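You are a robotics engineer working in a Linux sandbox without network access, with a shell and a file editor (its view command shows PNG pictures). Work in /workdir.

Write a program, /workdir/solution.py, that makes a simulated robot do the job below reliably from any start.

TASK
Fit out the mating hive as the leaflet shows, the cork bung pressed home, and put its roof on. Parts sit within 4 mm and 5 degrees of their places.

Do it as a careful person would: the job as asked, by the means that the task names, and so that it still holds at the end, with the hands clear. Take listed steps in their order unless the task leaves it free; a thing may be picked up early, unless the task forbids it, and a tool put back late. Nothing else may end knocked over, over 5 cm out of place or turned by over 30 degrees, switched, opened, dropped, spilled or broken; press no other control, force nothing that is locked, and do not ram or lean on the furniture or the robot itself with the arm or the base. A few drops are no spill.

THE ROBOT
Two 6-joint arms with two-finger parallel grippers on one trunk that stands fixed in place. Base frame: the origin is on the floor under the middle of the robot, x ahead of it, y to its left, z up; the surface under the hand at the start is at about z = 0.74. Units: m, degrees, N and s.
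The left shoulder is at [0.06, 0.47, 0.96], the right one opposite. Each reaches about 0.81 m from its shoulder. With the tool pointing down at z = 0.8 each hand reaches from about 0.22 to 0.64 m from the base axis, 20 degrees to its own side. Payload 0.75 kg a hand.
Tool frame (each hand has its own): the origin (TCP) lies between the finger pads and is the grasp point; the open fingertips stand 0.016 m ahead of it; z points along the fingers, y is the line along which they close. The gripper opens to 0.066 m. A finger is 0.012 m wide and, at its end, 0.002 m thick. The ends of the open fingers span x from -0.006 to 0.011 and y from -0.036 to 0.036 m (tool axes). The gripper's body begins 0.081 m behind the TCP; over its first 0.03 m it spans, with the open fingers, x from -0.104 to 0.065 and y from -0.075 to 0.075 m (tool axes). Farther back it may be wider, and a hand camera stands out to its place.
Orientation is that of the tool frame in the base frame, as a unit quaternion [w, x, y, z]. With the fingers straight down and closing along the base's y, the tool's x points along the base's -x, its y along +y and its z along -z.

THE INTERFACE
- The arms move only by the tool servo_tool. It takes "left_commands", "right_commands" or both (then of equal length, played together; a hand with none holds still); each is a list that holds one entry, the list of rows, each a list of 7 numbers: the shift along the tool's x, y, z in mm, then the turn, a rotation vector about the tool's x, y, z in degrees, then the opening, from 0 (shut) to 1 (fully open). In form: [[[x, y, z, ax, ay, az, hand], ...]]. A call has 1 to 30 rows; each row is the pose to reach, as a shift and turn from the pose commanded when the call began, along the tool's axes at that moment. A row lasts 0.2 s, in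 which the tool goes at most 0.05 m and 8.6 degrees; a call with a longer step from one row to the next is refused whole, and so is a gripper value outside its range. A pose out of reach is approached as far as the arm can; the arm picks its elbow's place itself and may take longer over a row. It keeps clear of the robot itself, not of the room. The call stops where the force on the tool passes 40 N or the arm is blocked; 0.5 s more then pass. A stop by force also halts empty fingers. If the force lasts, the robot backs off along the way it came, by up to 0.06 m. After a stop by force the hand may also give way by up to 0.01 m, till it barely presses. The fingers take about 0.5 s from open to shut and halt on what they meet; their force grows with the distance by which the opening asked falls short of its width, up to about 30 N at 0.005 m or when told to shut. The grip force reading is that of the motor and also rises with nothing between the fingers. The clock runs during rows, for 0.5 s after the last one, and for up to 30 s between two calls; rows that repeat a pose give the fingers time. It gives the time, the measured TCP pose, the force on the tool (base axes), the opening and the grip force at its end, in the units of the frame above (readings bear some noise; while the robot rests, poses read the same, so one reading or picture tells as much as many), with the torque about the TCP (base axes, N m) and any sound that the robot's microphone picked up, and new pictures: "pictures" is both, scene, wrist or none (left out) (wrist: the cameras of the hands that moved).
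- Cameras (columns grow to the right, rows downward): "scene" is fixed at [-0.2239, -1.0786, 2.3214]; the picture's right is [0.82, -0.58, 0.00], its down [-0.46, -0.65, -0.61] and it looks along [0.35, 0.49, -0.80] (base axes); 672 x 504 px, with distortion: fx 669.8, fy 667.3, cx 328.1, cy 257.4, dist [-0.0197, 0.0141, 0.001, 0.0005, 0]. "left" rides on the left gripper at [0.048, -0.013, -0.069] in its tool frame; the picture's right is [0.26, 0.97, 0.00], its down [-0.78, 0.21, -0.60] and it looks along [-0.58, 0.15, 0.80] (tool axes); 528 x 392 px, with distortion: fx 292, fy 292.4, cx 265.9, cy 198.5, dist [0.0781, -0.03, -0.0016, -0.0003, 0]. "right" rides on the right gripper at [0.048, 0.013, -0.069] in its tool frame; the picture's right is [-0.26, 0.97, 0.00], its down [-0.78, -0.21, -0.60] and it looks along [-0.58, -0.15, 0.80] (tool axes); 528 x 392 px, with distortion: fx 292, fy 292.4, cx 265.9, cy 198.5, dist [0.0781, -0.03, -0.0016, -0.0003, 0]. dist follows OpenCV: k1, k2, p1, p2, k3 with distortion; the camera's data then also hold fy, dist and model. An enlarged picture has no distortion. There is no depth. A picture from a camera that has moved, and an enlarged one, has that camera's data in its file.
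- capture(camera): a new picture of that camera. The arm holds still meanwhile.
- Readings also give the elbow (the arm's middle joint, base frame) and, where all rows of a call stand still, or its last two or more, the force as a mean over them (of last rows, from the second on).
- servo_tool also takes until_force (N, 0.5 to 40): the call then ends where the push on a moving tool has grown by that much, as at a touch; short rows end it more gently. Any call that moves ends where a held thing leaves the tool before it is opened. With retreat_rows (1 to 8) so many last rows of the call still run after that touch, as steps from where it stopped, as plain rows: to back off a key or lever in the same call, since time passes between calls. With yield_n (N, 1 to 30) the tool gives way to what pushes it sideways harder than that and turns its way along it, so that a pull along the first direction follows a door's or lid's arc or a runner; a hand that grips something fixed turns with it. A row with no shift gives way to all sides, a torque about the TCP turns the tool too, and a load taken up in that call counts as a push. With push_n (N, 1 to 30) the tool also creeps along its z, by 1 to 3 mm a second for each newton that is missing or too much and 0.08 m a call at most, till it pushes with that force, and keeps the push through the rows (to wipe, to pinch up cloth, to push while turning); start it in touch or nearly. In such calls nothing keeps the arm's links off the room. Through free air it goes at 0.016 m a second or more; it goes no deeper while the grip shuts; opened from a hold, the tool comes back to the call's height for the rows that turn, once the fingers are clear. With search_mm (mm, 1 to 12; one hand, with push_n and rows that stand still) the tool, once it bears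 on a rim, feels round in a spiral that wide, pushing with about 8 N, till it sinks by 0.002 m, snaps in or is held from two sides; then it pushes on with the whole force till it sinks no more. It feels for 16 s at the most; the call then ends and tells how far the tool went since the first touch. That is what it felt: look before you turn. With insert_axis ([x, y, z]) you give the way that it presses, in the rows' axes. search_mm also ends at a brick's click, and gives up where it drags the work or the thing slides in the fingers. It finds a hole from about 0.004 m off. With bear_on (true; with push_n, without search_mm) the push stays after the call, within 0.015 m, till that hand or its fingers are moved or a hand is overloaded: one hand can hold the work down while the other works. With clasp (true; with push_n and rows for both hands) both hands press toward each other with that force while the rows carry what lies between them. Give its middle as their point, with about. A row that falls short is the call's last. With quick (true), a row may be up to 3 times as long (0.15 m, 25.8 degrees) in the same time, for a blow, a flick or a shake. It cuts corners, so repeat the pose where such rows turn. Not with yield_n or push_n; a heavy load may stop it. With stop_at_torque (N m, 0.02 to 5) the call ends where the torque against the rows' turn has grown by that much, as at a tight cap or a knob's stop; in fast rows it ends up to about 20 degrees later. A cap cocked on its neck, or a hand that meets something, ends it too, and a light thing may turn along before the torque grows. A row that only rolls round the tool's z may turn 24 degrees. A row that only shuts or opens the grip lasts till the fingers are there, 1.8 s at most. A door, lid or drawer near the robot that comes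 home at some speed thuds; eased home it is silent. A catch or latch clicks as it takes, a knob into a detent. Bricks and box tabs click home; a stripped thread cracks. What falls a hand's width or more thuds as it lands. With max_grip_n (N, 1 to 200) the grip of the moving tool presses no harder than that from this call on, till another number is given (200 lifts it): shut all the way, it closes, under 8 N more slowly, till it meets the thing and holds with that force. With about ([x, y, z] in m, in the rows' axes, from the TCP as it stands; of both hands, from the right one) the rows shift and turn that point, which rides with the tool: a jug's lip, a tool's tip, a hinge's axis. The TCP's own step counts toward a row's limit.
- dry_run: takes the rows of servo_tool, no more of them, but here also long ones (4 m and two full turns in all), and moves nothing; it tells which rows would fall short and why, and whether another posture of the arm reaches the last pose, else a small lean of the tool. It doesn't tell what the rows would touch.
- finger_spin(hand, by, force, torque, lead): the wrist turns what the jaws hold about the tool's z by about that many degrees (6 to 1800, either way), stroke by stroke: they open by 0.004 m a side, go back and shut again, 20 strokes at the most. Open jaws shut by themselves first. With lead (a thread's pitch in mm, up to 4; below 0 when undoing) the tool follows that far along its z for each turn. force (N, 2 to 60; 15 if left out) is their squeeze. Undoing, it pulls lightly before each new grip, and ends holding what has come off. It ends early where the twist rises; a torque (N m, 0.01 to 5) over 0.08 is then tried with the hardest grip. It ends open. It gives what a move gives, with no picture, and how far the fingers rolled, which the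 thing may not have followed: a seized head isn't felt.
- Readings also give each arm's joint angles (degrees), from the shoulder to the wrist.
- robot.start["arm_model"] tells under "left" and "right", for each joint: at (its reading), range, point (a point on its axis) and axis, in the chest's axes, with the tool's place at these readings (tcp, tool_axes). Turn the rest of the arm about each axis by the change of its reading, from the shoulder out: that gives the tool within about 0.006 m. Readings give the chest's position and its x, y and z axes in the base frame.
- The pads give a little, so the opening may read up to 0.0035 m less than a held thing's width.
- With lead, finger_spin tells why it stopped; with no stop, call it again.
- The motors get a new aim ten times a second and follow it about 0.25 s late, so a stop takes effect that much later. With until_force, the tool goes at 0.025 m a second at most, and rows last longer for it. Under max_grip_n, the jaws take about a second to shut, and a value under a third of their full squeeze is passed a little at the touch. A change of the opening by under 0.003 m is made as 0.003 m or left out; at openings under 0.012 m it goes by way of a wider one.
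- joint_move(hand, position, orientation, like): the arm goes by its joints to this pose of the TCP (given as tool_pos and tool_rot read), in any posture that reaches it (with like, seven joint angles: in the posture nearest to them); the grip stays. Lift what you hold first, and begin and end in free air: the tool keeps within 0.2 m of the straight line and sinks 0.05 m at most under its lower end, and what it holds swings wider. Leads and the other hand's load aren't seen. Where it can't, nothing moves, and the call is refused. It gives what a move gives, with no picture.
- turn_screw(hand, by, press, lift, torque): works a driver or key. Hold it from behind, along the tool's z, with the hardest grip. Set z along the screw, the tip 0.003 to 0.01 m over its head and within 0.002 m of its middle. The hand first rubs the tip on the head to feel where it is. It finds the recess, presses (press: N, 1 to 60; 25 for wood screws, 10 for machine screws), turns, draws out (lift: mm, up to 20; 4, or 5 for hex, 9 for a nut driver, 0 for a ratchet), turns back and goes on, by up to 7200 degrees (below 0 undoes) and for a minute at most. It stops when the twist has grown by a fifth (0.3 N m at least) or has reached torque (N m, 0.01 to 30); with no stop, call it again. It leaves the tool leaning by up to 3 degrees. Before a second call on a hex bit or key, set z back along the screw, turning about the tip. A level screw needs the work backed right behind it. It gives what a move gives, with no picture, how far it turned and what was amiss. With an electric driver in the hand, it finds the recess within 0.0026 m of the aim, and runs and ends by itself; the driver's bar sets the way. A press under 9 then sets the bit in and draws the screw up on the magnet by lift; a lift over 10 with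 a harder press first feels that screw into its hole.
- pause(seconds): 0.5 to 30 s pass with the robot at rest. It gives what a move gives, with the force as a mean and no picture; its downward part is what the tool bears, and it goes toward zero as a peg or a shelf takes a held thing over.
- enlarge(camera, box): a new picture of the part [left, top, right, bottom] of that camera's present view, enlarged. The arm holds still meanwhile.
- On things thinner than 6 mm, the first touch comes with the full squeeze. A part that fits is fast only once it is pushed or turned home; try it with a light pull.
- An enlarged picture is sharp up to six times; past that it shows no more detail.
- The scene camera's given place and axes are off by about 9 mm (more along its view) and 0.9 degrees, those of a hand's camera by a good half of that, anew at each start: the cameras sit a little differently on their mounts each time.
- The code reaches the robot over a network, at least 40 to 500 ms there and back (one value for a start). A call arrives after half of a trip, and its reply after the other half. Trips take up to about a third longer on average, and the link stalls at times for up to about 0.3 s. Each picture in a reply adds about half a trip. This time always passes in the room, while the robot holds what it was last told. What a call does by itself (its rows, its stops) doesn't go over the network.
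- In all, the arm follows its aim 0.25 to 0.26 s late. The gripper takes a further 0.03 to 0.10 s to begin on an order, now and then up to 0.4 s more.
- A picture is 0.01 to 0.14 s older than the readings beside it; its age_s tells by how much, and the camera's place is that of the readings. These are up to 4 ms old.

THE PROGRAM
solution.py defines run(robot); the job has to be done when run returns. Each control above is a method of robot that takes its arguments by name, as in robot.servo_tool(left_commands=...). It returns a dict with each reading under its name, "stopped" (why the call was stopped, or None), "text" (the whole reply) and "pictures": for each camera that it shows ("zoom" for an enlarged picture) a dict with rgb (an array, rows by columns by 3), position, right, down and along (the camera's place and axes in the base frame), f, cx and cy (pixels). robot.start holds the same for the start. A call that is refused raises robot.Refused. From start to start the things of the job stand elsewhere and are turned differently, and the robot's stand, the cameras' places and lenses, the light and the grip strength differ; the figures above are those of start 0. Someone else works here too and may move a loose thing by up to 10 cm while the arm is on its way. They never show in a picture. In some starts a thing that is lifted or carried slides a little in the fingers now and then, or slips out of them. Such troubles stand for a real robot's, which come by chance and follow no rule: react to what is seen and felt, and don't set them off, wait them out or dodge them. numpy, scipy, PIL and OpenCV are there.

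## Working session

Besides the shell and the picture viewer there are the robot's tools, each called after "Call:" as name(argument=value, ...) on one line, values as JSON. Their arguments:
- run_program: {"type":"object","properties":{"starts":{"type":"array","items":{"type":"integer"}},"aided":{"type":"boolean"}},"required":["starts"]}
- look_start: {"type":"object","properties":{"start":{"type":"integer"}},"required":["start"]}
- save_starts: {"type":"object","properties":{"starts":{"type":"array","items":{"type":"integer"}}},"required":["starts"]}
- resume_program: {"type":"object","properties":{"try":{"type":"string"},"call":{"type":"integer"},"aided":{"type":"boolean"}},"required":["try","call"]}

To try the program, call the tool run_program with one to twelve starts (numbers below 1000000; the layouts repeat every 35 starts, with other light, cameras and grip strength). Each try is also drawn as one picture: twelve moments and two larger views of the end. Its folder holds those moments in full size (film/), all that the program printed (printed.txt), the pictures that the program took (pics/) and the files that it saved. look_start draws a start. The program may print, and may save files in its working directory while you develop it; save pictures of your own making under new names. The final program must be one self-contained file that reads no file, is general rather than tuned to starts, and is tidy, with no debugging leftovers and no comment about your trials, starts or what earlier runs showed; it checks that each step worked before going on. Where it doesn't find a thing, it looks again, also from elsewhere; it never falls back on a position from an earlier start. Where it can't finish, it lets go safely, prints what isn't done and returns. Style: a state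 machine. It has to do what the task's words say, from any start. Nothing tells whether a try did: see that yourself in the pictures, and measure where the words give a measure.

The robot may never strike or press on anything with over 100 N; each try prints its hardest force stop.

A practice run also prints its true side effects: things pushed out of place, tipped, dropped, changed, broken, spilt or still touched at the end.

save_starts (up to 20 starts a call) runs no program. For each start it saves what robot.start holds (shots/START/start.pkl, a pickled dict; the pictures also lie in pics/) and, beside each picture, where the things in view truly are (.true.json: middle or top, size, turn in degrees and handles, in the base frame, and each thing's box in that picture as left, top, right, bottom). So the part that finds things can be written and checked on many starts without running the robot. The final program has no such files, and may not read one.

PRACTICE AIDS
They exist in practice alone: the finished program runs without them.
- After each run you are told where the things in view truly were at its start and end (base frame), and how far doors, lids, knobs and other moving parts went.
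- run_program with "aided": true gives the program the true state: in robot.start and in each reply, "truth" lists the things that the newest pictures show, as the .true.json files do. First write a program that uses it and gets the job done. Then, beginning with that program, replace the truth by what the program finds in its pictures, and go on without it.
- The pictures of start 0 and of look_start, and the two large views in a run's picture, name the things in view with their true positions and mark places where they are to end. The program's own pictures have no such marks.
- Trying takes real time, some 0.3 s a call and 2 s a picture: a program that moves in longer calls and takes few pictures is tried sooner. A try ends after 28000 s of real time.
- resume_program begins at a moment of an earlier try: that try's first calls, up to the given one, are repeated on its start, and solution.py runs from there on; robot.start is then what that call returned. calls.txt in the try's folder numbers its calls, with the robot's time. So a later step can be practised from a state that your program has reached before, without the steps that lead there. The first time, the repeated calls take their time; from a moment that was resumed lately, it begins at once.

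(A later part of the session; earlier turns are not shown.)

```bash
cd /workdir && cat src/d_belief.py src/e_arm.py
```

```text
# ----------------------------------------------------------------------------------------- belief

class Belief:
    """A Kalman filter over small corrections to a tree of poses."""
    SIZE = 200

    def __init__(self):
        self.covariance, self.nodes = np.zeros((self.SIZE, self.SIZE)), []

    def enrol(self, node, covariance):
        start = self.nodes[-1].slot.stop if self.nodes else 0
        node.belief, node.slot = self, slice(start, start + len(covariance))
        self.covariance[node.slot, node.slot] = covariance
        self.nodes.append(node)

    def correct(self, node, camera, match, noise):
        """Take in a match of the node as the camera sees it, which bears this further noise."""
        J, P, total = node.seen_from(camera)[1], self.covariance, np.zeros(self.SIZE)
        gain = P @ J.T @ np.linalg.inv(np.eye(6) + match.information @ (J @ P @ J.T + noise))
        for _ in range(3):
            off = log6(inv(camera.pose @ match.pose) @ node.pose) - J @ total
            step = gain @ (match.pull - match.information @ off) - total
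            total += step
            for each in self.nodes:
                each.nudge(step[each.slot])
        P -= gain @ match.information @ J @ P
        P[:] = (P + P.T) / 2


class Node:
    """A pose relative to a parent node, or to the base frame."""

    def __init__(self, belief, parent, local, covariance):
        self.parent, self.local = parent, local
        belief.enrol(self, covariance)

    @property
    def pose(self):
        return self.parent.pose @ self.local if self.parent else self.local

    def sensitivity(self):
        return np.eye(6)

    def nudge(self, step):
        self.local = self.local @ exp6(step)

    def jacobian(self):
        J = adjoint(inv(self.local)) @ self.parent.jacobian() if self.parent else np.zeros((6, Belief.SIZE))
        J[:, self.slot] += self.sensitivity()
        return J

    def seen_from(self, other):
        """This pose in the other node's frame, with its Jacobian."""
        if other is None:
            return self.pose, self.jacobian()
        M = inv(other.pose) @ self.pose
        return M, self.jacobian() - adjoint(inv(M)) @ other.jacobian()

    def doubt(self, other):
        J = self.seen_from(other)[1]
        return J @ self.belief.covariance @ J.T

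    def loosen(self, covariance, keep=1.0):
        P = self.belief.covariance
        P[self.slot] *= keep
        P[:, self.slot] *= keep
        P[self.slot, self.slot] += covariance


def spread_in(frame, length, angle):
    """Like spread, with the deviations along and about the axes of a frame other than the twist's own."""
    return adjoint(frame) @ spread(length, angle) @ adjoint(frame).T


class Site(namedtuple('Site', 'base local gates')):
    """A place for a thing, in another thing or else in the base frame.

    The gates are the heights over it at which the thing, on its way down, enters something narrow."""

    @property
    def pose(self):
        return self.base.pose @ self.local if self.base else self.local

    @property
    def bases(self):
        return [self.base] + self.base.bases if self.base else []

    @property
    def rise(self):
        return max(self.gates, default=20) + 12


class Thing(Node):
    def __init__(self, belief, name, kind):
        super().__init__(belief, None, EYE4, np.zeros((6, 6)))
        self.name, self.kind, self.shape = name, kind, kind.shape
        self.site = self.holder = None
        self.missed = False         # by the latest picture that should have shown it

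    @property
    def known(self):
        return bool(self.holder or self.site and (not self.site.base or self.site.base.known))

    @property
    def bases(self):
        """What the thing rests in, what that rests in, and so on."""
        return self.site.bases if self.site else []

    @property
    def whereabouts(self):
        return self.site._replace(local=self.local) if self.site else Site(None, self.pose, ())

    def play(self, size):
        """Covariance of a slip in the fingers, or of a push where the thing rests, of about this size."""
        if self.holder:
            return spread_in(inv(self.local) @ PINCH, size * np.array([1, 0.2, 1]), size * np.array([0.4, 1.5, 0.4]))
        lift = min(size, 5) * (0.6 if self.site.base or self.pose[2, 2] < 0.99 else 0.05)
        return spread_in(pose(rotation=self.pose[:3, :3].T), (size, size, lift), (lift, lift, size))

    def rest(self, site, size):
        self.site, self.holder, self.missed = site, None, False
        self.parent, self.local = site.base, site.local
        self.loosen(self.play(size), keep=0)

    def forget(self):
        self.local = self.pose
        self.site = self.holder = self.parent = None

    def hold(self, arm, grip):
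        self.site, self.holder = None, arm
        self.parent, self.local = arm.tool, inv(grip.tool)
        self.loosen(self.play(1.5), keep=0)


# ------------------------------------------------------------------------------------------- arms

UPPER, BEND, FORE, HAND = 305.8, 11.22, 300.0, 200.0
OPEN, HOVER = 66.0, 45.0
LOWEST, HIGHEST = np.array([-100, -60, 31, -125, 18, -168]), np.array([100, 66, 150, 125, 120, 168])


def joint_frames(q):
    """The frames of the six joints, after each has turned, and the tool's, from the shoulder."""
    frames = [turn('z', q[..., 0])]
    for link, axis, angle in ((0, 'y', q[..., 1] + BEND), (UPPER, 'y', q[..., 2] - BEND), (FORE, 'z', q[..., 3]),
                              (0, 'y', q[..., 4]), (0, 'z', q[..., 5])):
        frames.append(frames[-1] @ shift(z=link) @ turn(axis, angle))
    return frames + [frames[-1] @ shift(z=HAND)]


def joint_angles(T):
    """Joint angles, elbow up, for a tool pose from the shoulder; the arm is straight where it falls short."""
    wrist = T[..., :3, 3] - HAND * T[..., :3, 2]
    far = norm(wrist, axis=-1)
    bend = np.arccos(np.clip((far ** 2 - UPPER ** 2 - FORE ** 2) / (2 * UPPER * FORE), -1, 1))
    lift = np.arccos(wrist[..., 2] / far) - np.arctan2(FORE * np.sin(bend), UPPER + FORE * np.cos(bend))
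    swing, lift, bend = np.degrees([np.arctan2(wrist[..., 1], wrist[..., 0]), lift, bend])
    M = inv(turn('z', swing) @ turn('y', lift + bend)) @ T
    hand = np.degrees([np.arctan2(M[..., 1, 2], M[..., 0, 2]), np.arccos(np.clip(M[..., 2, 2], -1, 1)),
                       np.arctan2(M[..., 2, 1], -M[..., 2, 0])])
    return np.stack([swing, lift - BEND, bend + BEND, *hand], -1)


def weight_on_joints(frames):
    """Roughly the share of its greatest gravity torque that each joint bears."""
    elbow, wrist, hand = frames[2][..., :3, 3], frames[3][..., :3, 3], (frames[6] @ shift(-15, 0, -90))[..., :3, 3]
    centres = [hand * 0, (elbow + wrist + hand) / 3, (wrist + hand) / 2, hand, hand, hand]
    arms = [np.cross(centre - frame[..., :3, 3], (0, 0, -1)) for centre, frame in zip(centres, frames)]
    return np.stack([(arm * frame[..., :3, axis]).sum(-1) / most for arm, frame, axis, most in
                     zip(arms, frames, (2, 1, 1, 2, 1, 2), (1, 500, 350, 110, 110, 110))], -1)


def strain(q):
    """A cost that grows near the ends of the joints' ranges, and is infinite beyond them."""
    room = np.minimum(q - LOWEST, HIGHEST - q)
    cost = (np.maximum(0, 1 - room / (20, 10, 14, 40, 15, 15)) ** 2).sum(-1) * 2
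    return np.where((room > 0).all(-1), cost, np.inf)


def finger_section(z):
    """Extent along x, and along y beyond the pinched face, of a finger at this z of the tool."""
    levels = (-82, -53, -44, -36, 16)
    return [np.interp(z, levels, v) for v in ((-23, -25, -23.5, -21.1, -2.4), (22, 29, 26, 18.1, 8),
                                              (9, 6.6, 5.7, 4.9, -0.5), (28, 26, 25, 24, 0.5))]


def finger_solids(side, half_opening, fat=0.0):
    def section(z):
        x0, x1, y0, y1 = finger_section(z)
        return cuboid(x0 - fat, x1 + fat, side * (half_opening + y0 - fat), side * (half_opening + y1 + fat), z, z + fat)
    return [(np.vstack([section(16), section(-36)]), 'black'),
            (np.vstack([section(z) for z in (-36, -44, -53, -82)]), 'plain')]


@lru_cache(maxsize=None)
def finger_balls(opening):
    """Points all over both fingers."""
    points = []
    for z in (16, 13, 10, 7, 3, -1, -6, -11, -17, -23, -29, -36, -44, -53, -65):
        x0, x1, y0, y1 = finger_section(z)
        points += [(x, side * (opening / 2 + y), z) for x in np.linspace(x0, x1, 3 if z > -15 else 4) for y in (y0, y1) for side in (-1, 1)]
    return np.array(points)


class Joints(Node):
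    """The pose that the motors' readings give, corrected for each joint's offset and its give under weight."""

    def __init__(self, belief, parent, readings):
        self.parent, self.readings, self.errors = parent, readings, np.zeros(12)
        belief.enrol(self, np.diag(np.r_[1.5, 1.5, 1.5, 1.5, 1.5, 1.5, 0, 0.8, 0.8, 0.8, 0.8, 0.4] ** 2))
        self.nudge(0)

    def error(self, q):
        return self.errors[:6] + self.errors[6:] * weight_on_joints(joint_frames(q))

    def nudge(self, step):
        self.errors += step
        self.local = joint_frames(self.readings + self.error(self.readings))[-1]

    def sensitivity(self):
        frames = joint_frames(self.readings + self.error(self.readings))
        J = np.radians([adjoint(inv(frames[-1]) @ frame)[:, 3 + axis] for frame, axis in zip(frames, (2, 1, 1, 2, 1, 2))]).T
        return np.c_[J, J * weight_on_joints(frames)]


class Stopped(Exception):
    """The robot cut a move short."""


class Arm:
    """One arm. It aims past each joint's friction, and learns how far from every free move."""
    SWAY = spread(0.5, 0.15)

    def __init__(self, robot, belief, side):
        self.robot, self.side, self.sign = robot, side, 1 if side == 'left' else -1
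        model = robot.start['arm_model'][side]
        self.shoulder = shift(*1000 * (np.array(robot.start['chest position']) + model['point'][1]))
        tool = self.tool_reading(robot.start)
        self.base = Node(belief, None, self.shoulder, spread(5, 0.5))
        self.joints = Joints(belief, self.base, joint_angles(inv(self.shoulder) @ tool))
        self.flange = Node(belief, self.joints, EYE4, spread(0.8, 0.3))
        self.tool = Node(belief, self.flange, EYE4, self.SWAY)
        self.mount = inv(tool) @ camera_reading(robot.start['pictures'][side])
        self.camera = Node(belief, self.tool, self.mount, spread((3, 3, 7), 0.4))
        self.opening, self.jaws = 1000 * robot.start[side + '_opening'], OPEN
        self.other = self.held = self.grip = None
        self.calibrated = False
        self.wider, self.play_doubt = np.zeros(6), np.tile(np.diag([0.5, 0.02]), (6, 1, 1))
        self.aim = self.q + self.play(self.q)[0]
        self.fingers = [Shape(finger_solids(side, 0, 0.7), gap=50) for side in (-1, 1)]
        y = -13 * self.sign
        self.palm = Shape([(cuboid(*size), 'hand') for size in (
            (-20, 20, -73, 73, -101, -72), (-30, 30, -30, 30, -215, -100), (-106, -20, -24, 24, -133, -90),
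            (20, 66, y - 9, y + 9, -88, -66))], gap=50)
        self.link = Shape([(cuboid(-28, 28, -35, 35, -30, FORE), 'link')], gap=100)
        self.palm_balls = np.array([(0, v, -87, 24) for v in range(-56, 57, 28)] + [(0, 0, z, 38) for z in range(-125, -210, -25)]
                                   + [(-82, v, -111, 32) for v in (-8, 8)] + [(-45, 0, -115, 22), (55, y, -77, 16), (32, y, -80, 12)], float)

    # -- where the arm is, and where it would be

    @property
    def q(self):
        return self.joints.readings

    def tool_reading(self, reply):
        w, x, y, z = reply[self.side + '_tool_rot']
        return pose(1000 * np.array(reply[self.side + '_tool_pos']), Rotation.from_quat([x, y, z, w]).as_matrix())

    def read(self, tool):
        q = joint_angles(inv(self.shoulder) @ tool)
        keep = np.exp(-norm(q - self.q) / 40)
        self.tool.local = exp6(keep * log6(self.tool.local))
        self.tool.loosen((1 - keep ** 2) * self.SWAY, keep)
        self.joints.readings = q
        self.joints.nudge(0)

    def frames(self, q):
        """Upper arm, forearm and tool as they truly stand at these readings."""
        frames = joint_frames(q + self.joints.error(q))
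        return self.base.local @ frames[1], self.base.local @ frames[2], self.base.local @ frames[6] @ self.flange.local @ self.tool.local

    def solve(self, T):
        """The readings at which the tool truly is at T."""
        q = joint_angles(inv(self.base.local) @ T @ inv(self.flange.local @ self.tool.local))
        return q - self.joints.error(q - self.joints.errors[:6])

    def hand_bodies(self, tool, opening):
        return [(shape, tool @ shift(y=side * opening / 2)) for shape, side in zip(self.fingers, (-1, 1))] + [(self.palm, tool)]

    def bodies(self, q=None, fingers_only=False):
        upper, fore, tool = self.frames(self.q if q is None else q)
        hand = self.hand_bodies(tool, self.opening)
        return hand[:2] if fingers_only else hand + [(self.link, upper), (self.link, fore)]

    def hand_balls(self, opening):
        """Centres and radii of balls that cover the hand, in the tool's frame."""
        tips = finger_balls(round(opening))
        return np.vstack([tips, self.palm_balls[:, :3]]), np.r_[np.zeros(len(tips)), self.palm_balls[:, 3] + 3]

    def balls(self, q, opening):
        (upper, fore, tool), (hand, radii) = self.frames(q), self.hand_balls(opening)
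        along = shift(z=np.arange(0, FORE, 50))[:, :3, 3]
        centres = np.concatenate([apply(tool, hand), apply(fore, along), apply(upper, along[2:])], -2)
        return centres, np.r_[radii, np.full(2 * len(along) - 2, 47)]

    # -- moving

    def play(self, q):
        """Middle and half width of the band of (aim - reading) within which each joint sticks."""
        lean = np.sin(np.radians(q[1] + BEND)) - 0.5
        return (np.array([0, -1.38 - 1.2 * lean, -0.46, 0, 0.1, 0]),
                np.array([0.19, 1.19 + 0.62 * lean, 0.47, 0.14, 0.24, 0.13]) + self.wider)

    def learn(self, miss, way, travel):
        """Correct the notions of the aim and of the play from how far the driven joints missed."""
        for j in range(6):
            P, h = self.play_doubt[j], np.array([1.0, -way[j]])
            P += np.diag([0.002 + (0.004 * travel) ** 2, 0.0002])
            if way[j]:
                gain = P @ h / (h @ P @ h + 0.015 + min(0.06, (0.01 * travel) ** 2))
                self.aim[j] += gain[0] * miss[j]
                self.wider[j] = np.clip(self.wider[j] + gain[1] * miss[j], -0.12, 0.4)
                P -= np.outer(gain, h @ P)

    def distrust_aim(self):
        self.play_doubt[:, 0, 0] += 0.5

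    def send(self, aims, jaws, **options):
        """Play the aims as rows, in as few calls as they fit, and return the last reply."""
        poses = joint_frames(np.vstack([self.aim, aims]))[-1]
        first = 0
        while first < len(aims):
            twists = np.array([log6(inv(poses[first]) @ T) for T in poses[first + 1:first + 31]])
            count = int(np.cumprod(norm(twists[:, 3:], axis=1) < 2.9).sum())
            rows = np.c_[twists[:count, :3], np.degrees(twists[:count, 3:]), np.clip(jaws[first:first + count] / OPEN, 0, 1)]
            reply = self.robot.servo_tool(**{self.side + '_commands': [rows.tolist()]}, **options)
            first += count
            self.aim, self.jaws = np.array(aims[first - 1]), jaws[first - 1]
            for arm in (self, self.other):
                arm.read(arm.tool_reading(reply))
                arm.opening = 1000 * reply[arm.side + '_opening']
            if reply['stopped']:
                self.aim = self.q + self.play(self.q)[0]
                self.distrust_aim()
                raise Stopped(reply['stopped'])
        return reply

    def drive(self, path, jaws=None, free=True, hold=1):
        """Lead the readings through the path, one row for each of its points."""
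        start = q = self.q
        aim, aims, way = self.aim, [], np.zeros(6)
        for goal in path:
            middle, half = self.play(goal)
            step = np.sign(goal - q) * (np.abs(goal - q) > 0.06)
            if not aims:
                aim = q + middle + np.where(step != 0, step * half, np.clip(aim - q - middle, -half, half))
                aims.append(aim)
            aim = np.where(step != 0, goal + middle + step * half, aim)
            q, way = np.where(step != 0, goal, q), np.where(step != 0, step, way)
            aims.append(aim)
        aims = subdivided(np.vstack([self.aim, aims, [aim] * hold]), 46, 8)
        self.send(aims, np.full(len(aims), self.jaws if jaws is None else jaws))
        if free:
            self.learn(self.q - q, way, norm(q - start))

    def swing(self, waypoints, jaws=None):
        """Go through joint-space waypoints, starting and ending gently."""
        fine = subdivided(np.vstack([self.q, waypoints]), 4, 1)
        fine = np.vstack([self.q, fine])
        effort = np.r_[0, np.cumsum(row_shares(fine, *((26, 6) if self.held else (36, 7.2))))]
        count = int(effort[-1] + 2.5)
        speed = np.minimum(1, np.minimum(np.arange(count) + 0.8, np.arange(count)[::-1] + 0.4) / 2)
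        marks = effort[-1] * np.cumsum(speed) / speed.sum()
        self.drive(np.stack([np.interp(marks, effort, angle) for angle in fine.T], 1), jaws)

    def glide(self, T, step=12.0, **options):
        """Take the tool along a straight line to T, at about step a row."""
        length, angle = apart(self.tool.pose, T)
        count = int(max(length / step, angle / 4) + 1.5)
        shares = np.linspace(0, 1, count + 1)[1:]
        path = self.solve(between(self.tool.pose, T, shares + 0.15 * np.sin(np.pi * shares) * shares))
        if (path[:, 2] < BEND + 8).any():
            raise Stopped('out of reach')
        self.drive(path, **options)

    def miss(self, T):
        """How far the held thing, or else the fingertips, are at worst from where the pose T would have them."""
        points = apply(self.held.local, self.held.shape.corners) if self.held else cuboid(-15, 15, -15, 15, -15, 15)
        return norm((apply(self.tool.pose, points) - apply(T, points)) * (1, 1, 0.5), axis=1).max()

    def settle(self, T, tolerance=0.7, tries=6):
        """Nudge the tool until it is at T; the tolerance grows with each try."""
        for k in range(tries):
            if self.miss(T) < tolerance + 0.08 * k:
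                return
            self.glide(T)

    def has(self, grip):
        """Whether the shut jaws stand as far apart as they would on this grip."""
        return max(grip.width - 5.5, 0.3) < self.opening < grip.width + 3

    def push(self, force):
        """Push straight down with this force, and tell whether something was heard to snap in."""
        axis = self.tool.pose[2, :3] * -1
        reply = self.send(np.tile(self.aim, (15, 1)), np.full(15, self.jaws), push_n=force, insert_axis=axis.tolist())
        self.aim = self.q + self.play(self.q)[0]
        self.distrust_aim()
        return 'snap' in reply['text']

    def set_jaws(self, opening, rows=2):
        self.send(np.tile(self.aim, (rows, 1)), np.full(rows, float(opening)))


def row_shares(path, length, angle):
    """How many rows of this length or angle each step of a joint-space path needs."""
    tools = joint_frames(path)[-1]
    steps = inv(tools[:-1]) @ tools[1:]
    turned = np.degrees(np.arccos(np.clip((np.trace(steps, axis1=1, axis2=2) - 2) / 2, -1, 1)))
    return np.max([norm(steps[:, :3, 3], axis=1) / length, turned / angle, np.abs(np.diff(path, axis=0)).max(1) / (1.3 * angle)], 0)


def subdivided(path, length, angle):
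    """The path, less its first point, with steps no larger than this length and angle at the tool."""
    return np.vstack([np.linspace(a, b, int(n) + 2)[1:] for a, b, n in zip(path, path[1:], row_shares(path, length, angle))])


def camera_reading(picture):
    axes = np.c_[picture['right'], picture['down'], picture['along']]
    return pose(1000 * np.array(picture['position']), Rotation.from_matrix(axes).as_matrix())
```

```bash
cd /workdir && cat src/f_cell.py
```

```text
# ------------------------------------------------------------------------------------------- cell

class Stuck(Exception):
    """No way was found to do something."""


class Cell:
    """The arms and things on the bench, and free ways between them."""

    def __init__(self, robot):
        self.robot, self.belief, kinds = robot, Belief(), catalogue()
        self.arms = left, right = [Arm(robot, self.belief, side) for side in ('left', 'right')]
        left.other, right.other = right, left
        self.things = [Thing(self.belief, name, kinds[name]) for name in ['box', 'stand', 'block'] + [step[0] for step in STEPS]]
        self.box, self.stand, self.block, *self.parts = self.things
        self.fitted, self.backs, self.room = [], [570.0, 700.0], []
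        self.bound_room()

    def bound_room(self):
        """Whatever else stands on the bench stands behind the job's things, so keep in front of them."""
        for thing in self.things:
            if thing.site:
                side = int(thing.pose[1, 3] < 250)
                self.backs[side] = max(self.backs[side], apply(thing.pose, thing.shape.corners)[:, 0].max() + 20)
        solids = [cuboid(200, 1200, -1200, 1200, 600, BENCH), cuboid(-200, 140, -300, 300, 600, 1000)]
        for x, (y0, y1, top) in zip(self.backs, ((260, 1200, 970), (-1200, 260, 1120))):
            solids.append(prism([(x, BENCH), (x + 0.3 * (top - BENCH), top), (1200, top), (1200, BENCH)], 1, y0, y1))
        self.room = [(Shape([(solid, 'room')], gap=2000), EYE4) for solid in solids]

    def task(self):
        """The part that is to be fitted next, and its site."""
        name, base, local = STEPS[len(self.fitted)]
        things = [thing for thing in self.parts if thing.name == name and thing not in self.fitted]
        site = Site(next(thing for thing in self.things if thing.name == base), local, things[0].kind.gates)
        return min(things, key=lambda thing: apart(thing.pose, site.pose)[0]), site

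    def bodies(self, *but):
        return [(thing.shape, thing.pose) for thing in self.things if thing.known and thing not in but]

    def obstacles(self, arm):
        return self.room + self.bodies(arm.held) + arm.other.bodies()

    @staticmethod
    def gaps(arm, q, bodies, opening=None):
        """The clearance of an arm and of what it holds at each set of readings."""
        centres, radii = arm.balls(q, arm.opening if opening is None else opening)
        if arm.held:
            probes = apply(arm.frames(q)[2] @ arm.held.local, arm.held.shape.probes)
            centres, radii = np.concatenate([centres, probes], -2), np.r_[radii, np.zeros(probes.shape[-2])]
        return clearance(centres, radii, bodies, 40.0)

    def widest_opening(self, arm, T, width):
        """How far the jaws may be open on their way down to a grip of this width at T."""
        q, bodies = arm.solve(shift(z=[0, 8, 16, 28]) @ T), self.obstacles(arm)
        openings = np.minimum(width + 2 * np.array([14, 10, 7, ROOM]), OPEN)
        return max(openings, key=lambda opening: min(self.gaps(arm, q, bodies, opening).min(), 9))

    def route(self, arm, goal, opening):
        """Waypoints of a free way to these readings, or None."""
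        bodies = self.obstacles(arm)
        first, last = self.gaps(arm, np.array([arm.q, goal]), bodies, opening)
        if last < 0:
            return None

        def free(path):
            fine = subdivided(np.vstack([arm.q, path]), 12, 4)
            done = np.arange(len(fine))
            needed = np.minimum(22, np.minimum(first - 2 + 2 * done, last - 2 + 2 * done[::-1]))
            return (self.gaps(arm, fine, bodies, opening) >= needed).all()

        def lifted(q):
            T = arm.frames(q)[2]
            inward = (arm.shoulder - T)[:2, 3] / norm((arm.shoulder - T)[:2, 3])
            steps = [(0, 0), (50, 0), (40, 60), (110, 0), (110, 90), (180, 60), (200, 160), (40, 180)]
            tries = arm.solve(np.array([shift(*(back * inward), up) @ T for up, back in steps]))
            return [via for k, via in enumerate(tries) if k == 0 or np.isfinite(strain(via))]

        paths = [np.array([a, b, goal]) for a in lifted(arm.q) for b in lifted(goal)]
        paths.sort(key=lambda path: row_shares(np.vstack([arm.q, path]), 30, 8).sum())
        random = np.random.default_rng(0)
        for path in paths + [np.insert(path, 1, (path[0] + path[1]) / 2 + random.normal(0, (25, 15, 15, 20, 20, 40)), 0) for path in paths]:
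            if np.isfinite(strain(path[1:-2])).all() and free(path):
                return path
        return None

    def travel(self, arm, T):
        """Take the tool to T, with the jaws open if they are empty. The other arm makes way if need be."""
        goal, jaws = arm.solve(T), None if arm.held else OPEN
        path = self.route(arm, goal, jaws)
        if not arm.other.held and (path is None or self.gaps(arm, goal, arm.other.bodies(), jaws) < 39):
            self.park(arm.other)
            path = self.route(arm, goal, jaws)
        if path is None:
            raise Stuck(f'no free way for the {arm.side} arm')
        arm.swing(path, jaws)

    def park(self, arm):
        goal = arm.solve(shift(240, 560 * arm.sign, 1080) @ turn('y', -15) @ DOWN)
        path = self.route(arm, goal, OPEN)
        if path is None:
            raise Stuck(f'the {arm.side} arm cannot withdraw')
        if norm(arm.q - goal) > 5:
            arm.swing(path, None if arm.held else OPEN)


class Eyes:
    """The cameras. A look enlarges a thing and corrects the belief by what the picture shows."""
    GOOD = 0.42

    def __init__(self, cell):
        self.cell, pictures = cell, cell.robot.start['pictures']
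        self.lenses = {name: View.of(picture) for name, picture in pictures.items()}
        self.arms = {arm.side: arm for arm in cell.arms}
        self.cameras = {arm.side: arm.camera for arm in cell.arms}
        self.cameras['scene'] = Node(cell.belief, None, camera_reading(pictures['scene']), spread((6, 6, 14), 0.7))

    def screens(self, name, *but):
        """All that may hide something from a camera, in that camera's frame."""
        bodies = self.cell.bodies(*but) + [body for arm in self.cell.arms for body in arm.bodies(fingers_only=arm.side == name)]
        back = inv(self.cameras[name].pose)
        return [(shape, back @ T) for shape, T in bodies]

    def shoot(self, name, points=None, margin=0.0):
        """A new picture; an enlarged one if these points, in the camera's frame, fill less than the whole."""
        lens, width = self.lenses[name], np.inf
        if points is not None:
            uv, scale = lens.pixels(points), lens.focal / np.median(points[:, 2])
            span = ((np.ptp(uv, axis=0) + 2 * margin * scale) / lens.size).max()
            width = max(span, 1 / 6, scale / 3.5)
        if width > 0.85:
            picture = self.cell.robot.capture(camera=name)['pictures'][name]
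        else:
            half = width * lens.size / 2
            centre = np.clip((uv.min(0) + uv.max(0)) / 2, half, lens.size - half)
            box = np.r_[centre - half, centre + half].round().astype(int).tolist()
            picture = self.cell.robot.enlarge(camera=name, box=box)['pictures']['zoom']
        if name in self.arms:
            self.arms[name].read(camera_reading(picture) @ inv(self.arms[name].mount))
        return View.of(picture)

    def accept(self, name, node, shape, match, noise=0.0):
        """Correct the belief by a match. Errors of the model itself count as noise, most of all along the view."""
        middle = apply(match.pose, shape.middle)[0]
        ray = match.pose[:3, :3].T @ middle / norm(middle)
        noise = noise + spread_in(shift(*shape.middle), 0.15, 0.1 + 6 / shape.radius)
        noise[:3, :3] += np.outer(ray, ray) * (0.12 * norm(middle) / shape.radius) ** 2
        self.cell.belief.correct(node, self.cameras[name], match, noise)

    def calibrate(self, arm):
        """Find how a hand's camera sits, from its open fingers."""
        shape = Shape([solid for side in (-1, 1) for solid in finger_solids(side, arm.opening / 2)], gap=1)
        view, doubt = self.shoot(arm.side), arm.tool.doubt(arm.camera)
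        silhouette = View(np.maximum(view.rgb, 55), view.focal, view.centre)
        matches = [silhouette.match(shape, shift(z=depth) @ inv(arm.camera.local), doubt, []) for depth in (-8, 0, 8)]
        match = max(filter(None, matches), key=lambda match: match.score, default=None)
        if match and match.score > 0.62:
            self.accept(arm.side, arm.tool, shape, match)
            arm.calibrated = True

    def follow(self, name, view, thing):
        """Match a thing in a picture: True if it is found, False if it is missing, None if too little of it is in view."""
        camera, screens = self.cameras[name], self.screens(name, thing)
        M, doubt = thing.seen_from(camera)[0], thing.doubt(camera) + spread(0.3, 0.2)
        if thing.shape.lengths[view.samples(thing.shape, M, screens)].sum() < 40 + thing.shape.radius:
            return None
        slip = thing.play(5)
        near, far = (view.match(thing.shape, M, covariance, screens) for covariance in (doubt, doubt + slip))
        if near and (near.score < self.GOOD or surprise(M, near.pose, doubt) > 30):
            near = None
        if far and far.score > max(self.GOOD + 0.08, near.score - 0.03 if near else 0):
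            if not near or far.evidence > near.evidence + min(0.15, 0.06 + surprise(M, far.pose, doubt) / 1500):
                thing.loosen(slip)
                near = far
        thing.missed = not near
        if near:
            own = thing.holder and thing.holder.side == name    # a hand's own camera sees a slip only end on
            self.accept(name, thing, thing.shape, near, thing.play(1) if own else 0.0)
        return bool(near)

    def look(self, name, thing, *others):
        """Enlarge the thing, and follow it and the others in that picture. The result is as that of follow."""
        M = thing.seen_from(self.cameras[name])[0]
        index = self.lenses[name].samples(thing.shape, M, self.screens(name, thing))
        if thing.shape.lengths[index].sum() < 40 + thing.shape.radius:
            return None
        others = [other for other in others if other and other.known]
        margin = 3 * np.sqrt(np.trace(thing.doubt(self.cameras[name])[:3, :3])) + (35 if others else 12)
        view = self.shoot(name, apply(M, thing.shape.points[index]), margin)
        for other in others:
            self.follow(name, view, other)
        return self.follow(name, view, thing)

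    def overlook(self, arm, point, distance, heading=0):
        """Bring an arm's camera high over a point, to look down on it as steeply as the arm allows."""
        ahead = np.degrees(np.arctan2(*(point - arm.shoulder[:3, 3])[1::-1])) + heading
        swerve, pitch, scale, roll = grid((-40, -20, 0, 20, 40), (84, 76, 68, 60, 50, 40), (0.85, 1, 1.2), (-30, 0, 30))
        aimed = shift(*point) @ turn('z', ahead + swerve - 90) @ turn('x', -90 - pitch) @ shift(z=-distance * scale)
        tools = aimed @ turn('z', roll + 15 * arm.sign) @ turn('x', -4) @ inv(arm.camera.local)
        q = arm.solve(tools)
        cost = strain(q) + (90 - pitch) / 12 + np.abs(swerve) / 60 + np.abs(roll) / 60 + 4 * np.abs(scale - 1)
        cost[(tools[:, 2, 3] < BENCH + 170) | (self.cell.gaps(arm, q, self.cell.room, OPEN) < 30)] = np.inf
        if np.isinf(cost.min()):
            raise Stuck(f'the {arm.side} arm cannot look there')
        self.cell.travel(arm, tools[cost.argmin()])

    def inspect(self, thing):
        """Bring a free hand's camera to a good view of a thing, and tell whether the thing is seen there."""
        views = [(*self.vantage(arm, thing, [thing.pose]), arm) for arm in self.cell.arms if not arm.held]
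        for _, T, arm in sorted(views, key=lambda view: view[0]):
            if T is not None:
                self.cell.travel(arm, T)
                seen = self.look(arm.side, thing, *thing.bases[::-1])
                if seen is not None:
                    return seen
        return False

    def vantage(self, arm, thing, poses, later=()):
        """The cost and the tool pose of the best view for an arm's camera on a thing at these poses.

        The bodies in later stand about then. A slip in the fingers shows best along their line of closing."""
        target = np.mean([apply(T, thing.shape.middle)[0] for T in poses], 0)
        heading, pitch, distance, roll = grid(np.arange(0, 360, 15), (22, 35, 50, 65), (210, 290, 380, 480, 600), (-40, 0, 40, 180))
        aimed = shift(*target) @ turn('z', heading - 90) @ turn('x', -90 - pitch) @ shift(z=-distance)
        cameras = aimed @ turn('z', roll + 180) @ turn('x', -8)
        tools = cameras @ inv(arm.camera.local)
        q = arm.solve(tools)
        cost = strain(q) + distance / 250 + 3 * np.maximum(0, 2.3 * thing.shape.radius / distance - 1) + np.abs(q - arm.q).sum(1) / 400
        if thing.holder:
            cost -= 4 * (aimed[:, :3, 2] @ thing.holder.tool.pose[:3, 1]) ** 2
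        cost[tools[:, 2, 3] < BENCH + 130] = np.inf
        keep = np.argsort(cost)[:min(350, np.isfinite(cost).sum())]
        screens = self.cell.bodies(thing) + arm.other.bodies() + list(later)
        if len(keep):
            keep = keep[self.cell.gaps(arm, q[keep], self.cell.obstacles(arm) + list(later), OPEN) > 30]
        if not len(keep):
            return np.inf, None
        probes = thing.shape.probes[::1 + len(thing.shape.probes) // 50]
        eyes = np.repeat(cameras[keep, :3, 3], len(probes), 0)
        for T in poses:
            seen = ~hidden(np.tile(apply(T, probes), (len(keep), 1)), eyes, screens + [(thing.shape, T)])
            cost[keep] -= 2 / len(poses) * np.log(seen.reshape(len(keep), -1).mean(1) + 0.02)
        best = keep[cost[keep].argmin()]
        return cost[best], tools[best]
```

```bash
cd /workdir && cat src/g_plan.py
```

```text
# --------------------------------------------------------------------------------------- planning

Leg = namedtuple('Leg', 'arm grip site')    # an arm takes a thing with a grip and brings it to a site
ROOM, SLACK = 4.5, 2.0                      # between a finger and a thing before it is taken, and once it is let go
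MIDAIR = [shift(x, y, BENCH + z) @ turn('z', heading) for x, y, z, heading in zip(*grid((300, 380), (-40, 40), (290, 330), range(0, 360, 20)))]


def on_bench(shape, rest, x, y, heading):
    """The pose of a shape that lies on the bench, turned as in rest, with its middle over x, y."""
    middle = apply(rest, shape.middle)[0]
    return shift(x, y, BENCH) @ turn('z', heading) @ shift(-middle[0], -middle[1], -apply(rest, shape.corners)[:, 2].min()) @ rest


def present_grip(thing):
    """The grip in which a thing is, with some leeway for how it differs from the one that was meant."""
    return Grip(inv(thing.local), thing.holder.grip.width, np.inf, 2.0)


class Planner:
    """Chooses arms and grips, and where a thing has to be put down or handed over on its way."""
    REGRASP, HANDOVER = 6.0, 5.0

    def __init__(self, cell):
        self.cell = cell

    @staticmethod
    def reach(arm, tools, rise):
        """The strain of a move between each tool pose and that far above it, and the readings on the way."""
        q = arm.solve(shift(z=np.array([0, 0.15, 0.45, 1]) * rise).reshape(4, *[1] * (tools.ndim - 2), 4, 4) @ tools)
        return strain(q).max(0), q

    def postures(self, arm, thing, grips, site, bodies, taking):
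        """For each symmetry and grip, the cost of taking the thing from the site, or else of leaving it there."""
        T = site.pose
        cost, q = self.reach(arm, T @ thing.kind.symmetry[:, None] @ np.array([grip.tool for grip in grips]), max(site.rise, HOVER))
        widths, leeway = (np.broadcast_to(values, cost.shape) for values in zip(*[(grip.width, grip.leeway) for grip in grips]))
        for width in np.unique(widths):
            which = np.isfinite(cost) & (widths == width)
            if which.any():
                balls = arm.balls(q[:, which], min(width + 2 * (ROOM if taking else SLACK), OPEN))
                gap = clearance(*balls, bodies + [(thing.shape, T)] * taking, 4.0).min(0)
                cost[which] += np.where(gap + leeway[which] > 0.5, 4 - gap, np.inf)
        return cost

    def table(self, thing, grips, site, taking=True):
        """The cost at a site for each arm and grip, in one row, at the best symmetry."""
        bodies = self.cell.room + self.cell.bodies(thing)
        return np.concatenate([self.postures(arm, thing, grips, site, bodies, taking).min(0) for arm in self.cell.arms])

    def free_spots(self, thing, reserved=(), rests=None):
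        """Sites on the bench with room all round: the nearest to the right arm, and the nearest to both arms."""
        x, y = grid(np.arange(330, 620, 20), np.arange(-740, 440, 20))
        left, right = (np.hypot(x - arm.shoulder[0, 3], y - arm.shoulder[1, 3]) for arm in self.cell.arms)
        bodies, sites = self.cell.room[2:] + self.cell.bodies(thing) + list(reserved), []
        headings = (0,) if len(thing.kind.symmetry) > 2 else range(0, 360 // len(thing.kind.symmetry), 30)
        for rest in rests or thing.kind.rests:
            for heading in headings:
                T = on_bench(thing.shape, rest, x, y, heading)
                probes = apply(T, thing.shape.probes[::1 + len(thing.shape.probes) // 60])
                gap = clearance(probes, 0.0, bodies, 45.0)
                gap[probes[..., 0].min(1) < 295] = 0
                for cost in (np.abs(right - 380), np.maximum(right, left - 60)):
                    best = np.where(gap > 14, cost - 3 * gap, np.inf).argmin()
                    if gap[best] > 14:
                        sites.append(Site(None, T[best], ()))
        return sites

    def berths(self, thing):
        """Free sites in the stand and in the block."""
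        sites = [Site(getattr(self.cell, base), local, gates) for base, local, gates in thing.kind.berths]
        return [site for site in sites if site.base.known and
                clearance(apply(site.pose, thing.shape.probes), 0.0, self.cell.bodies(thing, site.base)) > 5]

    def handovers(self, thing, grips, giver, givable):
        """For each grip of the giver and of the taker, the cost of the best handover, and the thing's pose in it."""
        tools, turned = np.array([grip.tool for grip in grips]), thing.kind.symmetry[:, None] @ np.array([grip.tool for grip in grips])
        cost, where = np.full((len(grips),) * 2, np.inf), np.zeros((len(grips),) * 2, int)
        if np.ptp((tools @ PINCH)[:, :3, 3], axis=0).max() < 10:
            return cost, where
        poses, taker = np.array(MIDAIR)[:, None] @ shift(z=-thing.shape.high[2]), giver.other
        giving, taking = self.reach(giver, poses @ tools, HOVER)[0], self.reach(taker, poses[:, None] @ turned, HOVER)[0]
        centres, radii = map(np.array, zip(*[taker.hand_balls(grip.width + 2 * ROOM) for grip in grips]))
        centres = apply(shift(z=[-HOVER, -12, 0, 12, HOVER])[:, None, None] @ turned, centres)
        for k in np.flatnonzero(givable & np.isfinite(giving).any(0)):
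            gap = clearance(centres, radii[0], giver.hand_bodies(tools[k], grips[k].width + 2 * ROOM), 20.0).min(0)
            total = (giving[:, k, None, None] + taking + np.where(gap > 7, (20 - gap) / 5, np.inf)).min(1)
            cost[k], where[k] = total.min(0), total.argmin(0)
        return cost, where

    def ways(self, thing, rounds):
        """The grips, and for each arm and grip the least cost of getting the thing into it, with the legs that do so.

        Each round allows the thing to be put down twice and handed over once."""
        arms, grips = self.cell.arms, list(thing.kind.grips)
        if thing.holder:
            grips.append(present_grip(thing))
        count, own = len(grips), np.tile([grip.cost for grip in grips], 2)
        if thing.holder:
            cost = np.where(np.arange(2 * count) == (arms.index(thing.holder) + 1) * count - 1, 0, np.inf)
        else:
            cost = self.table(thing, grips, thing.whereabouts) + own
        legs = [[Leg(arms[k // count], grips[k % count], None)] for k in range(2 * count)]

        def offer(k, price, source, site):
            if price < cost[k]:
                cost[k] = price
                legs[k] = legs[source][:-1] + [legs[source][-1]._replace(site=site), Leg(arms[k // count], grips[k % count], None)]

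        sites = [(site, self.table(thing, grips, site)) for site in self.berths(thing) + self.free_spots(thing)] if rounds else []
        for _ in range(rounds):
            for site, there in 2 * sites:
                source = (cost + there).argmin()
                for k, price in enumerate(cost[source] + there[source] + self.REGRASP + there + own):
                    offer(k, price, source, site)
            for first, giver in zip((0, count), arms):
                passing, where = self.handovers(thing, grips, giver, np.isfinite(cost[first:first + count]))
                passing += cost[first:first + count, None] + own[:count] + self.HANDOVER
                for k, source in enumerate(passing.argmin(0)):
                    site = Site(None, MIDAIR[where[source, k]] @ shift(z=-thing.shape.high[2]), None)
                    offer(count - first + k, passing[source, k], first + source, site)
        return grips, cost, legs

    def plan(self, thing, goals):
        """The cost and the legs of the best way to bring the thing to one of these sites."""
        best = np.inf, None
        for rounds, enough in enumerate((self.HANDOVER + 2, np.inf, np.inf)):
            grips, cost, legs = self.ways(thing, rounds)
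            for goal in goals:
                total = cost + self.table(thing, grips, goal, taking=False)
                k = total.argmin()
                if total[k] < best[0]:
                    best = total[k], legs[k][:-1] + [legs[k][-1]._replace(site=goal)]
            if best[0] < enough:
                break
        return best


class Stager:
    """Decides whether the box stands where the remaining steps can be done, and else where to drag it."""
    HOPELESS, WORTH = 80.0, 22.0

    def __init__(self, cell, planner):
        self.cell, self.planner = cell, planner

    def effort(self, place, ignored=(), limit=np.inf):
        """Roughly what the remaining steps cost with the box at this place, and with these things out of its way."""
        cell, total = self.cell, 0.0
        fitted, saved = list(cell.fitted), [(thing.site, thing.parent, thing.local) for thing in cell.things]
        cell.box.local = place
        for thing in ignored:
            thing.site = None
        while len(cell.fitted) < len(STEPS) and total < limit:
            thing, site = cell.task()
            taking = np.tile([grip.cost for grip in thing.kind.grips], 2)
            if thing not in ignored:
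                taking = taking + self.planner.table(thing, thing.kind.grips, thing.whereabouts)
            leaving = self.planner.table(thing, thing.kind.grips, site, taking=False)
            indirect = taking.min() + leaving.min() + Planner.REGRASP * (1 + 2 / max(np.isfinite(leaving).sum(), 1))
            if np.isfinite(indirect) and cell.fitted == fitted and thing not in ignored:
                indirect = self.planner.plan(thing, [site])[0]
            total += min((taking + leaving).min(), indirect, self.HOPELESS)
            thing.site, thing.parent, thing.local = site, site.base, site.local
            cell.fitted.append(thing)
        cell.fitted[:] = fitted
        for thing, state in zip(cell.things, saved):
            thing.site, thing.parent, thing.local = state
        return total

    def track(self, places):
        """The box's poses on its straight ways to these places."""
        here = self.cell.box.pose
        return here + np.linspace(0.15, 1, 8)[:, None, None] * (places - here)[..., None, :, :]

    def drag(self, place):
        """The cost and the legs of dragging the box to a place. A pull in line with its middle keeps it from turning."""
        box, grips, site = self.cell.box, self.cell.box.kind.grips, Site(None, place, ())
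        way = (inv(box.pose) @ place)[:2, 3]
        points = np.array([(grip.tool @ PINCH)[:2, 3] for grip in grips])
        along, across = np.array([way, way[::-1] * (1, -1)]) @ points.T / norm(way)
        own = np.array([grip.cost for grip in grips]) + np.abs(across) / 20 + 3 * (along < 0)
        bodies = self.cell.room + self.cell.bodies(box, *self.cell.fitted)
        there = np.concatenate([self.planner.postures(arm, box, grips, site, bodies, False)[0] for arm in self.cell.arms])
        cost = np.tile(own, 2) + self.planner.table(box, grips, box.whereabouts) + there
        arm, k = divmod(cost.argmin(), len(grips))
        return cost.min(), [Leg(self.cell.arms[arm], grips[k], site)] if np.isfinite(cost.min()) else None

    def better_place(self):
        """A place that is worth dragging the box to, with the small parts that lie in the way; or None."""
        cell, box = self.cell, self.cell.box
        best = self.effort(box.pose) - self.WORTH, None
        if best[0] < self.WORTH:
            return None
        x, y = grid(np.arange(340, 620, 20), np.arange(-480, 120, 20))
        places = shift(x, y, BENCH) @ pose(rotation=box.pose[:3, :3])
        outline = apply(self.track(places), box.shape.probes[box.shape.probes[:, 2] < 14]).reshape(len(places), -1, 3)
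        right, left = np.hypot(x - 60, y + 470), np.hypot(x - 60, y - 470)
        price = np.abs(right - 440) / 25 + left / 100 + norm(places[:, :2, 3] - box.pose[:2, 3], axis=1) / 100
        price[(outline[..., 0].min(1) < 285) | (norm(places[:, :2, 3] - box.pose[:2, 3], axis=1) < 40)] = np.inf
        loose = [thing for thing in cell.things if thing.known and not thing.bases and thing is not box]
        gaps = np.array([clearance(outline, 0.0, [(thing.shape, thing.pose)], 30.0) for thing in loose])
        for thing, gap in zip(loose, gaps):
            now = clearance(apply(box.pose, box.shape.probes), 0.0, [(thing.shape, thing.pose)], 30.0)
            gap[gap > now - 1] = 30
            small = thing.shape.radius < 70 and thing.kind.grips
            movable = small and np.isfinite(self.planner.table(thing, thing.kind.grips, thing.whereabouts).min())
            price += np.where(gap > 12, (30 - gap) / 18, Planner.REGRASP if movable else np.inf)
        for tried in range(40):
            k = price.argmin()
            if np.isfinite(price[k]) and (tried < 8 or best[0] > self.HOPELESS - self.WORTH):
                blockers = [thing for thing, gap in zip(loose, gaps) if gap[k] <= 12]
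                cost = self.drag(places[k])[0] / 2 + Planner.REGRASP * len(blockers)
                if cost < best[0]:
                    best = min(best, (cost + self.effort(places[k], blockers, best[0] - cost), (places[k], blockers)), key=lambda b: b[0])
                price[np.hypot(x - x[k], y - y[k]) < 45] = np.inf
        return best[1]
```

```bash
cd /workdir && cat src/h_find.py
```

```text
# ---------------------------------------------------------------------------------------- finding

class Chart:
    """A picture redrawn as seen from straight above, for any height over the bench."""
    RIM = 45

    def __init__(self, view, camera, screens, area, step):
        self.view, self.step, self.levels, self.wood = view, step, {}, view.wood()
        self.x, self.y = np.meshgrid(*(np.arange(low - self.RIM * step, high + self.RIM * step, step) for low, high in area))
        self.back, free = inv(camera), np.ones(view.rgb.shape[:2], np.uint8)
        for shape, M in screens:
            for corners, _ in shape.solids:
                points = apply(M, corners)
                if points[:, 2].max() > 20:
                    cv2.fillConvexPoly(free, cv2.convexHull(np.clip(view.pixels(points), -9000, 9000).astype(np.int32)), 0)
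        self.free = cv2.erode(free, np.ones((5, 5), np.uint8), borderValue=0).astype(np.float32)
        self.rgb = cv2.GaussianBlur(view.rgb.astype(np.float32), (0, 0), 0.35 * step * view.focal / (camera[2, 3] - BENCH))

    def moved(self, camera):
        """What takes a pose in the chart to where it is, now that the camera is believed to be here."""
        return camera @ self.back

    def layer(self, height, key):
        """For one height: where the view is free, the edginess in a direction (0 to 7), or the likeness to a paint."""
        if height not in self.levels:
            uv = self.view.pixels(apply(self.back, np.dstack([self.x, self.y, np.full(self.x.shape, BENCH + height)])))
            flat, free = View(View.read(self.rgb, uv)), View.read(self.free, uv)
            flat.faint = 0.02
            self.levels[height] = {'free': free, 'tint': flat.tones - self.wood, **{k: free * b for k, b in enumerate(flat.bins())}}
        level = self.levels[height]
        if key not in level:
            level[key] = level['free'] * likeness(level['tint'], key)
        return level[key]

    def mean(self, points, keys):
        """The mean of these layers at the points, for every shift of the points over the chart."""
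        rows, columns = np.array(self.x.shape) - 2 * self.RIM
        total, free = np.zeros((2, rows, columns), np.float32)
        heights = np.round((points[:, 2] - BENCH) / (4 * self.step)) * 4 * self.step
        for (u, v), height, key in zip(np.round(points[:, :2] / self.step).astype(int) + self.RIM, heights, keys):
            total += self.layer(height, key)[v:v + rows, u:u + columns]
            free += self.layer(height, 'free')[v:v + rows, u:u + columns]
        return total / np.maximum(free, 0.7 * len(points))

    def candidates(self, shape, rest, span):
        """The merits and poses of the likeliest places of a shape that lies on the bench at a heading within the span."""
        T = on_bench(shape, rest, 0, 0, 0)
        eyes = apply(inv(T), [(0, 0, 9000), (3000, 0, 9000), (-3000, 0, 9000), (0, 3000, 9000), (0, -3000, 9000)])
        index = shape.showing(eyes[0])
        outside = (shape.points + shape.n1 + shape.n2)[index]
        covered = np.any([shape.hides(outside, eye) for eye in eyes[1:]], 0)
        index = index[~covered & (np.abs(shape.tangents[index] @ T[2, :3]) < 0.75)]
        run, spots = np.cumsum(shape.lengths[index]), shape.spots()
        index = index[np.searchsorted(run, np.linspace(0, run[-1], 60, endpoint=False))]
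        headings, merits = np.arange(0, span, np.degrees(3 * self.step / shape.radius)), []
        for heading in headings:
            T = on_bench(shape, rest, 0, 0, heading)
            tangents = shape.tangents[index] @ T[:3, :3].T
            directions = np.round(np.arctan2(tangents[:, 0], -tangents[:, 1]) * 8 / np.pi).astype(int) % 8
            merits.append(self.mean(apply(T, shape.points[index]), directions)
                          + 0.3 * sum(self.mean(apply(T, points), [paint] * len(points)) for paint, points in spots.items()))
        best, facing = np.max(merits, 0), np.argmax(merits, 0)
        x, y = (a[self.RIM:-self.RIM, self.RIM:-self.RIM] for a in (self.x, self.y))
        return [(best.flat[k], on_bench(shape, rest, x.flat[k], y.flat[k], headings[facing.flat[k]])) for k in peaks(best, 6)]


class Finder:
    """Finds things whose places are not known, in pictures from above."""
    BENCH_AREA = (240, 800), (-850, 680)
    STATIONS = (-620, 400, 130, -370, -120)
    ROUNDS = (520, 440, 0, 0), (400, 340, 25, 0.02), (620, 380, -25, 0.05)     # x, distance, heading, lenience
    SURE = {'box': 0.53, 'stand': 0.53, 'roof': 0.6, 'crown board': 0.58, 'block': 0.58, 'slide': 0.58, 'cork': 0.46}

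    def __init__(self, cell, eyes):
        self.cell, self.eyes, self.latest = cell, eyes, None

    def missing(self):
        """The things that are not known and stand in nothing else, the largest first."""
        return sorted((thing for thing in self.cell.things if not (thing.site or thing.holder)), key=lambda thing: -thing.shape.radius)

    def assembly(self, thing):
        """The shape of a thing together with what rests in it."""
        inside = [part for part in self.cell.things if part.parent is thing]
        solids = [(apply(part.local, corners), paint) for part in inside for corners, paint in part.shape.solids]
        return Shape(thing.shape.solids + solids, thing.shape.marks, 4) if inside else thing.shape

    def try_at(self, name, view, shape, T, size):
        """The match of a shape near a pose, if it is well in view and of the right colour; and first its merit."""
        M, screens = inv(self.eyes.cameras[name].pose) @ T, self.eyes.screens(name)
        covariance = spread_in(inv(T) @ shift(*apply(T, shape.middle)[0]), size * np.array([1, 1, 1.5]), size * np.array([0.8, 0.8, 1]))
        match = view.match(shape, M, covariance, screens)
        if match:
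            share = len(view.samples(shape, match.pose, screens)) / len(shape.showing(inv(match.pose)[:3, 3]))
            colours = [view.painted(apply(match.pose, points), paint) for paint, points in shape.spots().items()]
            if share > (0.55 if shape.radius > 100 else 0.75) and max(colours) > 0.1:
                return match.score + 0.2 * sum(colours), match
        return 0, None

    def spot(self, name, chart, thing, lenience):
        """Search a chart for a thing, and enlarge the best candidate. Tell whether the thing is there."""
        shape, camera, needed = self.assembly(thing), self.eyes.cameras[name], self.SURE.get(thing.name, 0.5) - lenience
        candidates = []
        for rest in thing.kind.rests + thing.kind.falls:
            folds = len(thing.kind.symmetry) if abs(rest[2, 2]) > 0.99 else 1
            candidates += chart.candidates(shape, rest, 360 / folds if folds < 3 else 1)
        tries = [chart.moved(camera.pose) @ T for merit, T in sorted(candidates, key=lambda c: -c[0]) if merit > 0.33]
        tries = [T for T in tries if clearance(apply(T, shape.middle), 0.0, self.cell.bodies()) > 3][:4]
        if thing.shape.radius > 70 and len(thing.kind.symmetry) == 1:
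            tries += [T @ turn('z', 180) for T in tries[:2]]
        _, match = max((self.try_at(name, chart.view, shape, T, chart.step + 1) for T in tries), key=lambda t: t[0], default=(0, None))
        if match and match.score > needed - 0.08:
            view = self.eyes.shoot(name, apply(match.pose, shape.corners), 15)
            _, match = self.try_at(name, view, shape, camera.pose @ match.pose, 1.5)
            if match and match.score > needed:
                thing.rest(Site(None, settled(thing, camera.pose @ match.pose), ()), 60)
                self.eyes.accept(name, thing, shape, match)
                return True
        return False

    def scan(self, name, x, y, reach, lenience):
        """Take a picture; follow the big things in it, and search this part of it for the missing ones."""
        view, charts, absent = self.eyes.shoot(name), {}, set()
        for thing in self.cell.things:
            if thing.site and not thing.site.base and thing.shape.radius > 60:
                self.eyes.follow(name, view, thing)
        area = [np.clip((middle - reach, middle + reach), *limits) for middle, limits in zip((x, y), self.BENCH_AREA)]
        for thing in self.missing():
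            step = 4.0 if thing.shape.radius > 100 else 1.8
            if step not in charts:
                charts[step] = Chart(view, self.eyes.cameras[name].pose, self.eyes.screens(name), area, step)
            if thing.name not in absent and not self.spot(name, charts[step], thing, lenience):
                absent.add(thing.name)
        self.cell.bound_room()

    def look_down(self, x, y, distance, heading, lenience):
        arm = self.cell.arms[int(y < 0)]
        arm = arm.other if arm.held else arm
        self.eyes.overlook(arm, np.array([x, y, BENCH]), distance, heading)
        self.latest = arm.side
        if not arm.calibrated:
            self.eyes.calibrate(arm)
        self.scan(arm.side, x, y, 0.7 * distance, lenience)

    def search(self, near=None):
        """Look for the missing things, first near this point, then all over the bench and from other sides."""
        views = [(x, y, *rest) for x, *rest in self.ROUNDS for y in self.STATIONS]
        if near is not None:
            views[:0] = [(*near[:2], *rest) for _, *rest in self.ROUNDS[:2]]
        for view in views:
            if self.missing():
                with suppress(Stuck):
                    self.look_down(*view)

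    def survey(self):
        """Find everything. The excluder and the frames hang in the stand, and are told apart by their bars."""
        stand, hanging = self.cell.stand, [thing for thing in self.cell.parts if thing.name in ('excluder', 'frame')]
        sites = [Site(stand, shift(x, 0, BAR_TOP), STAND_GATES) for x in STAND_SLOTS]
        for thing, site in zip(hanging, sites):
            thing.rest(site, 0.8)
        self.search()
        if stand.known:
            stand.forget()
            self.search(stand.pose[:3, 3])
        if stand.known:
            back, bar = inv(self.eyes.cameras[self.latest].pose), np.c_[np.zeros(9), np.arange(-40, 41, 10), np.zeros(9)]
            view = self.eyes.shoot(self.latest)
            sites.sort(key=lambda site: -view.painted(apply(back @ site.pose, bar), 'red'))
            for thing, site in zip(hanging, sites):
                thing.rest(site, 0.8)


def settled(thing, T):
    """The pose nearest to T in which the thing lies on the bench."""
    up = min((rest[2, :3] for rest in thing.kind.rests + thing.kind.falls), key=lambda up: norm(up - T[2, :3]))
    if abs(up[2]) < 0.99:
        up = T[2, :3]
    axis = np.cross(T[:3, :3] @ up, UP)
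    rotation = pose(rotation=Rotation.from_rotvec(axis).as_matrix() @ T[:3, :3])
    return on_bench(thing.shape, rotation, *apply(T, thing.shape.middle)[0, :2], 0)
```

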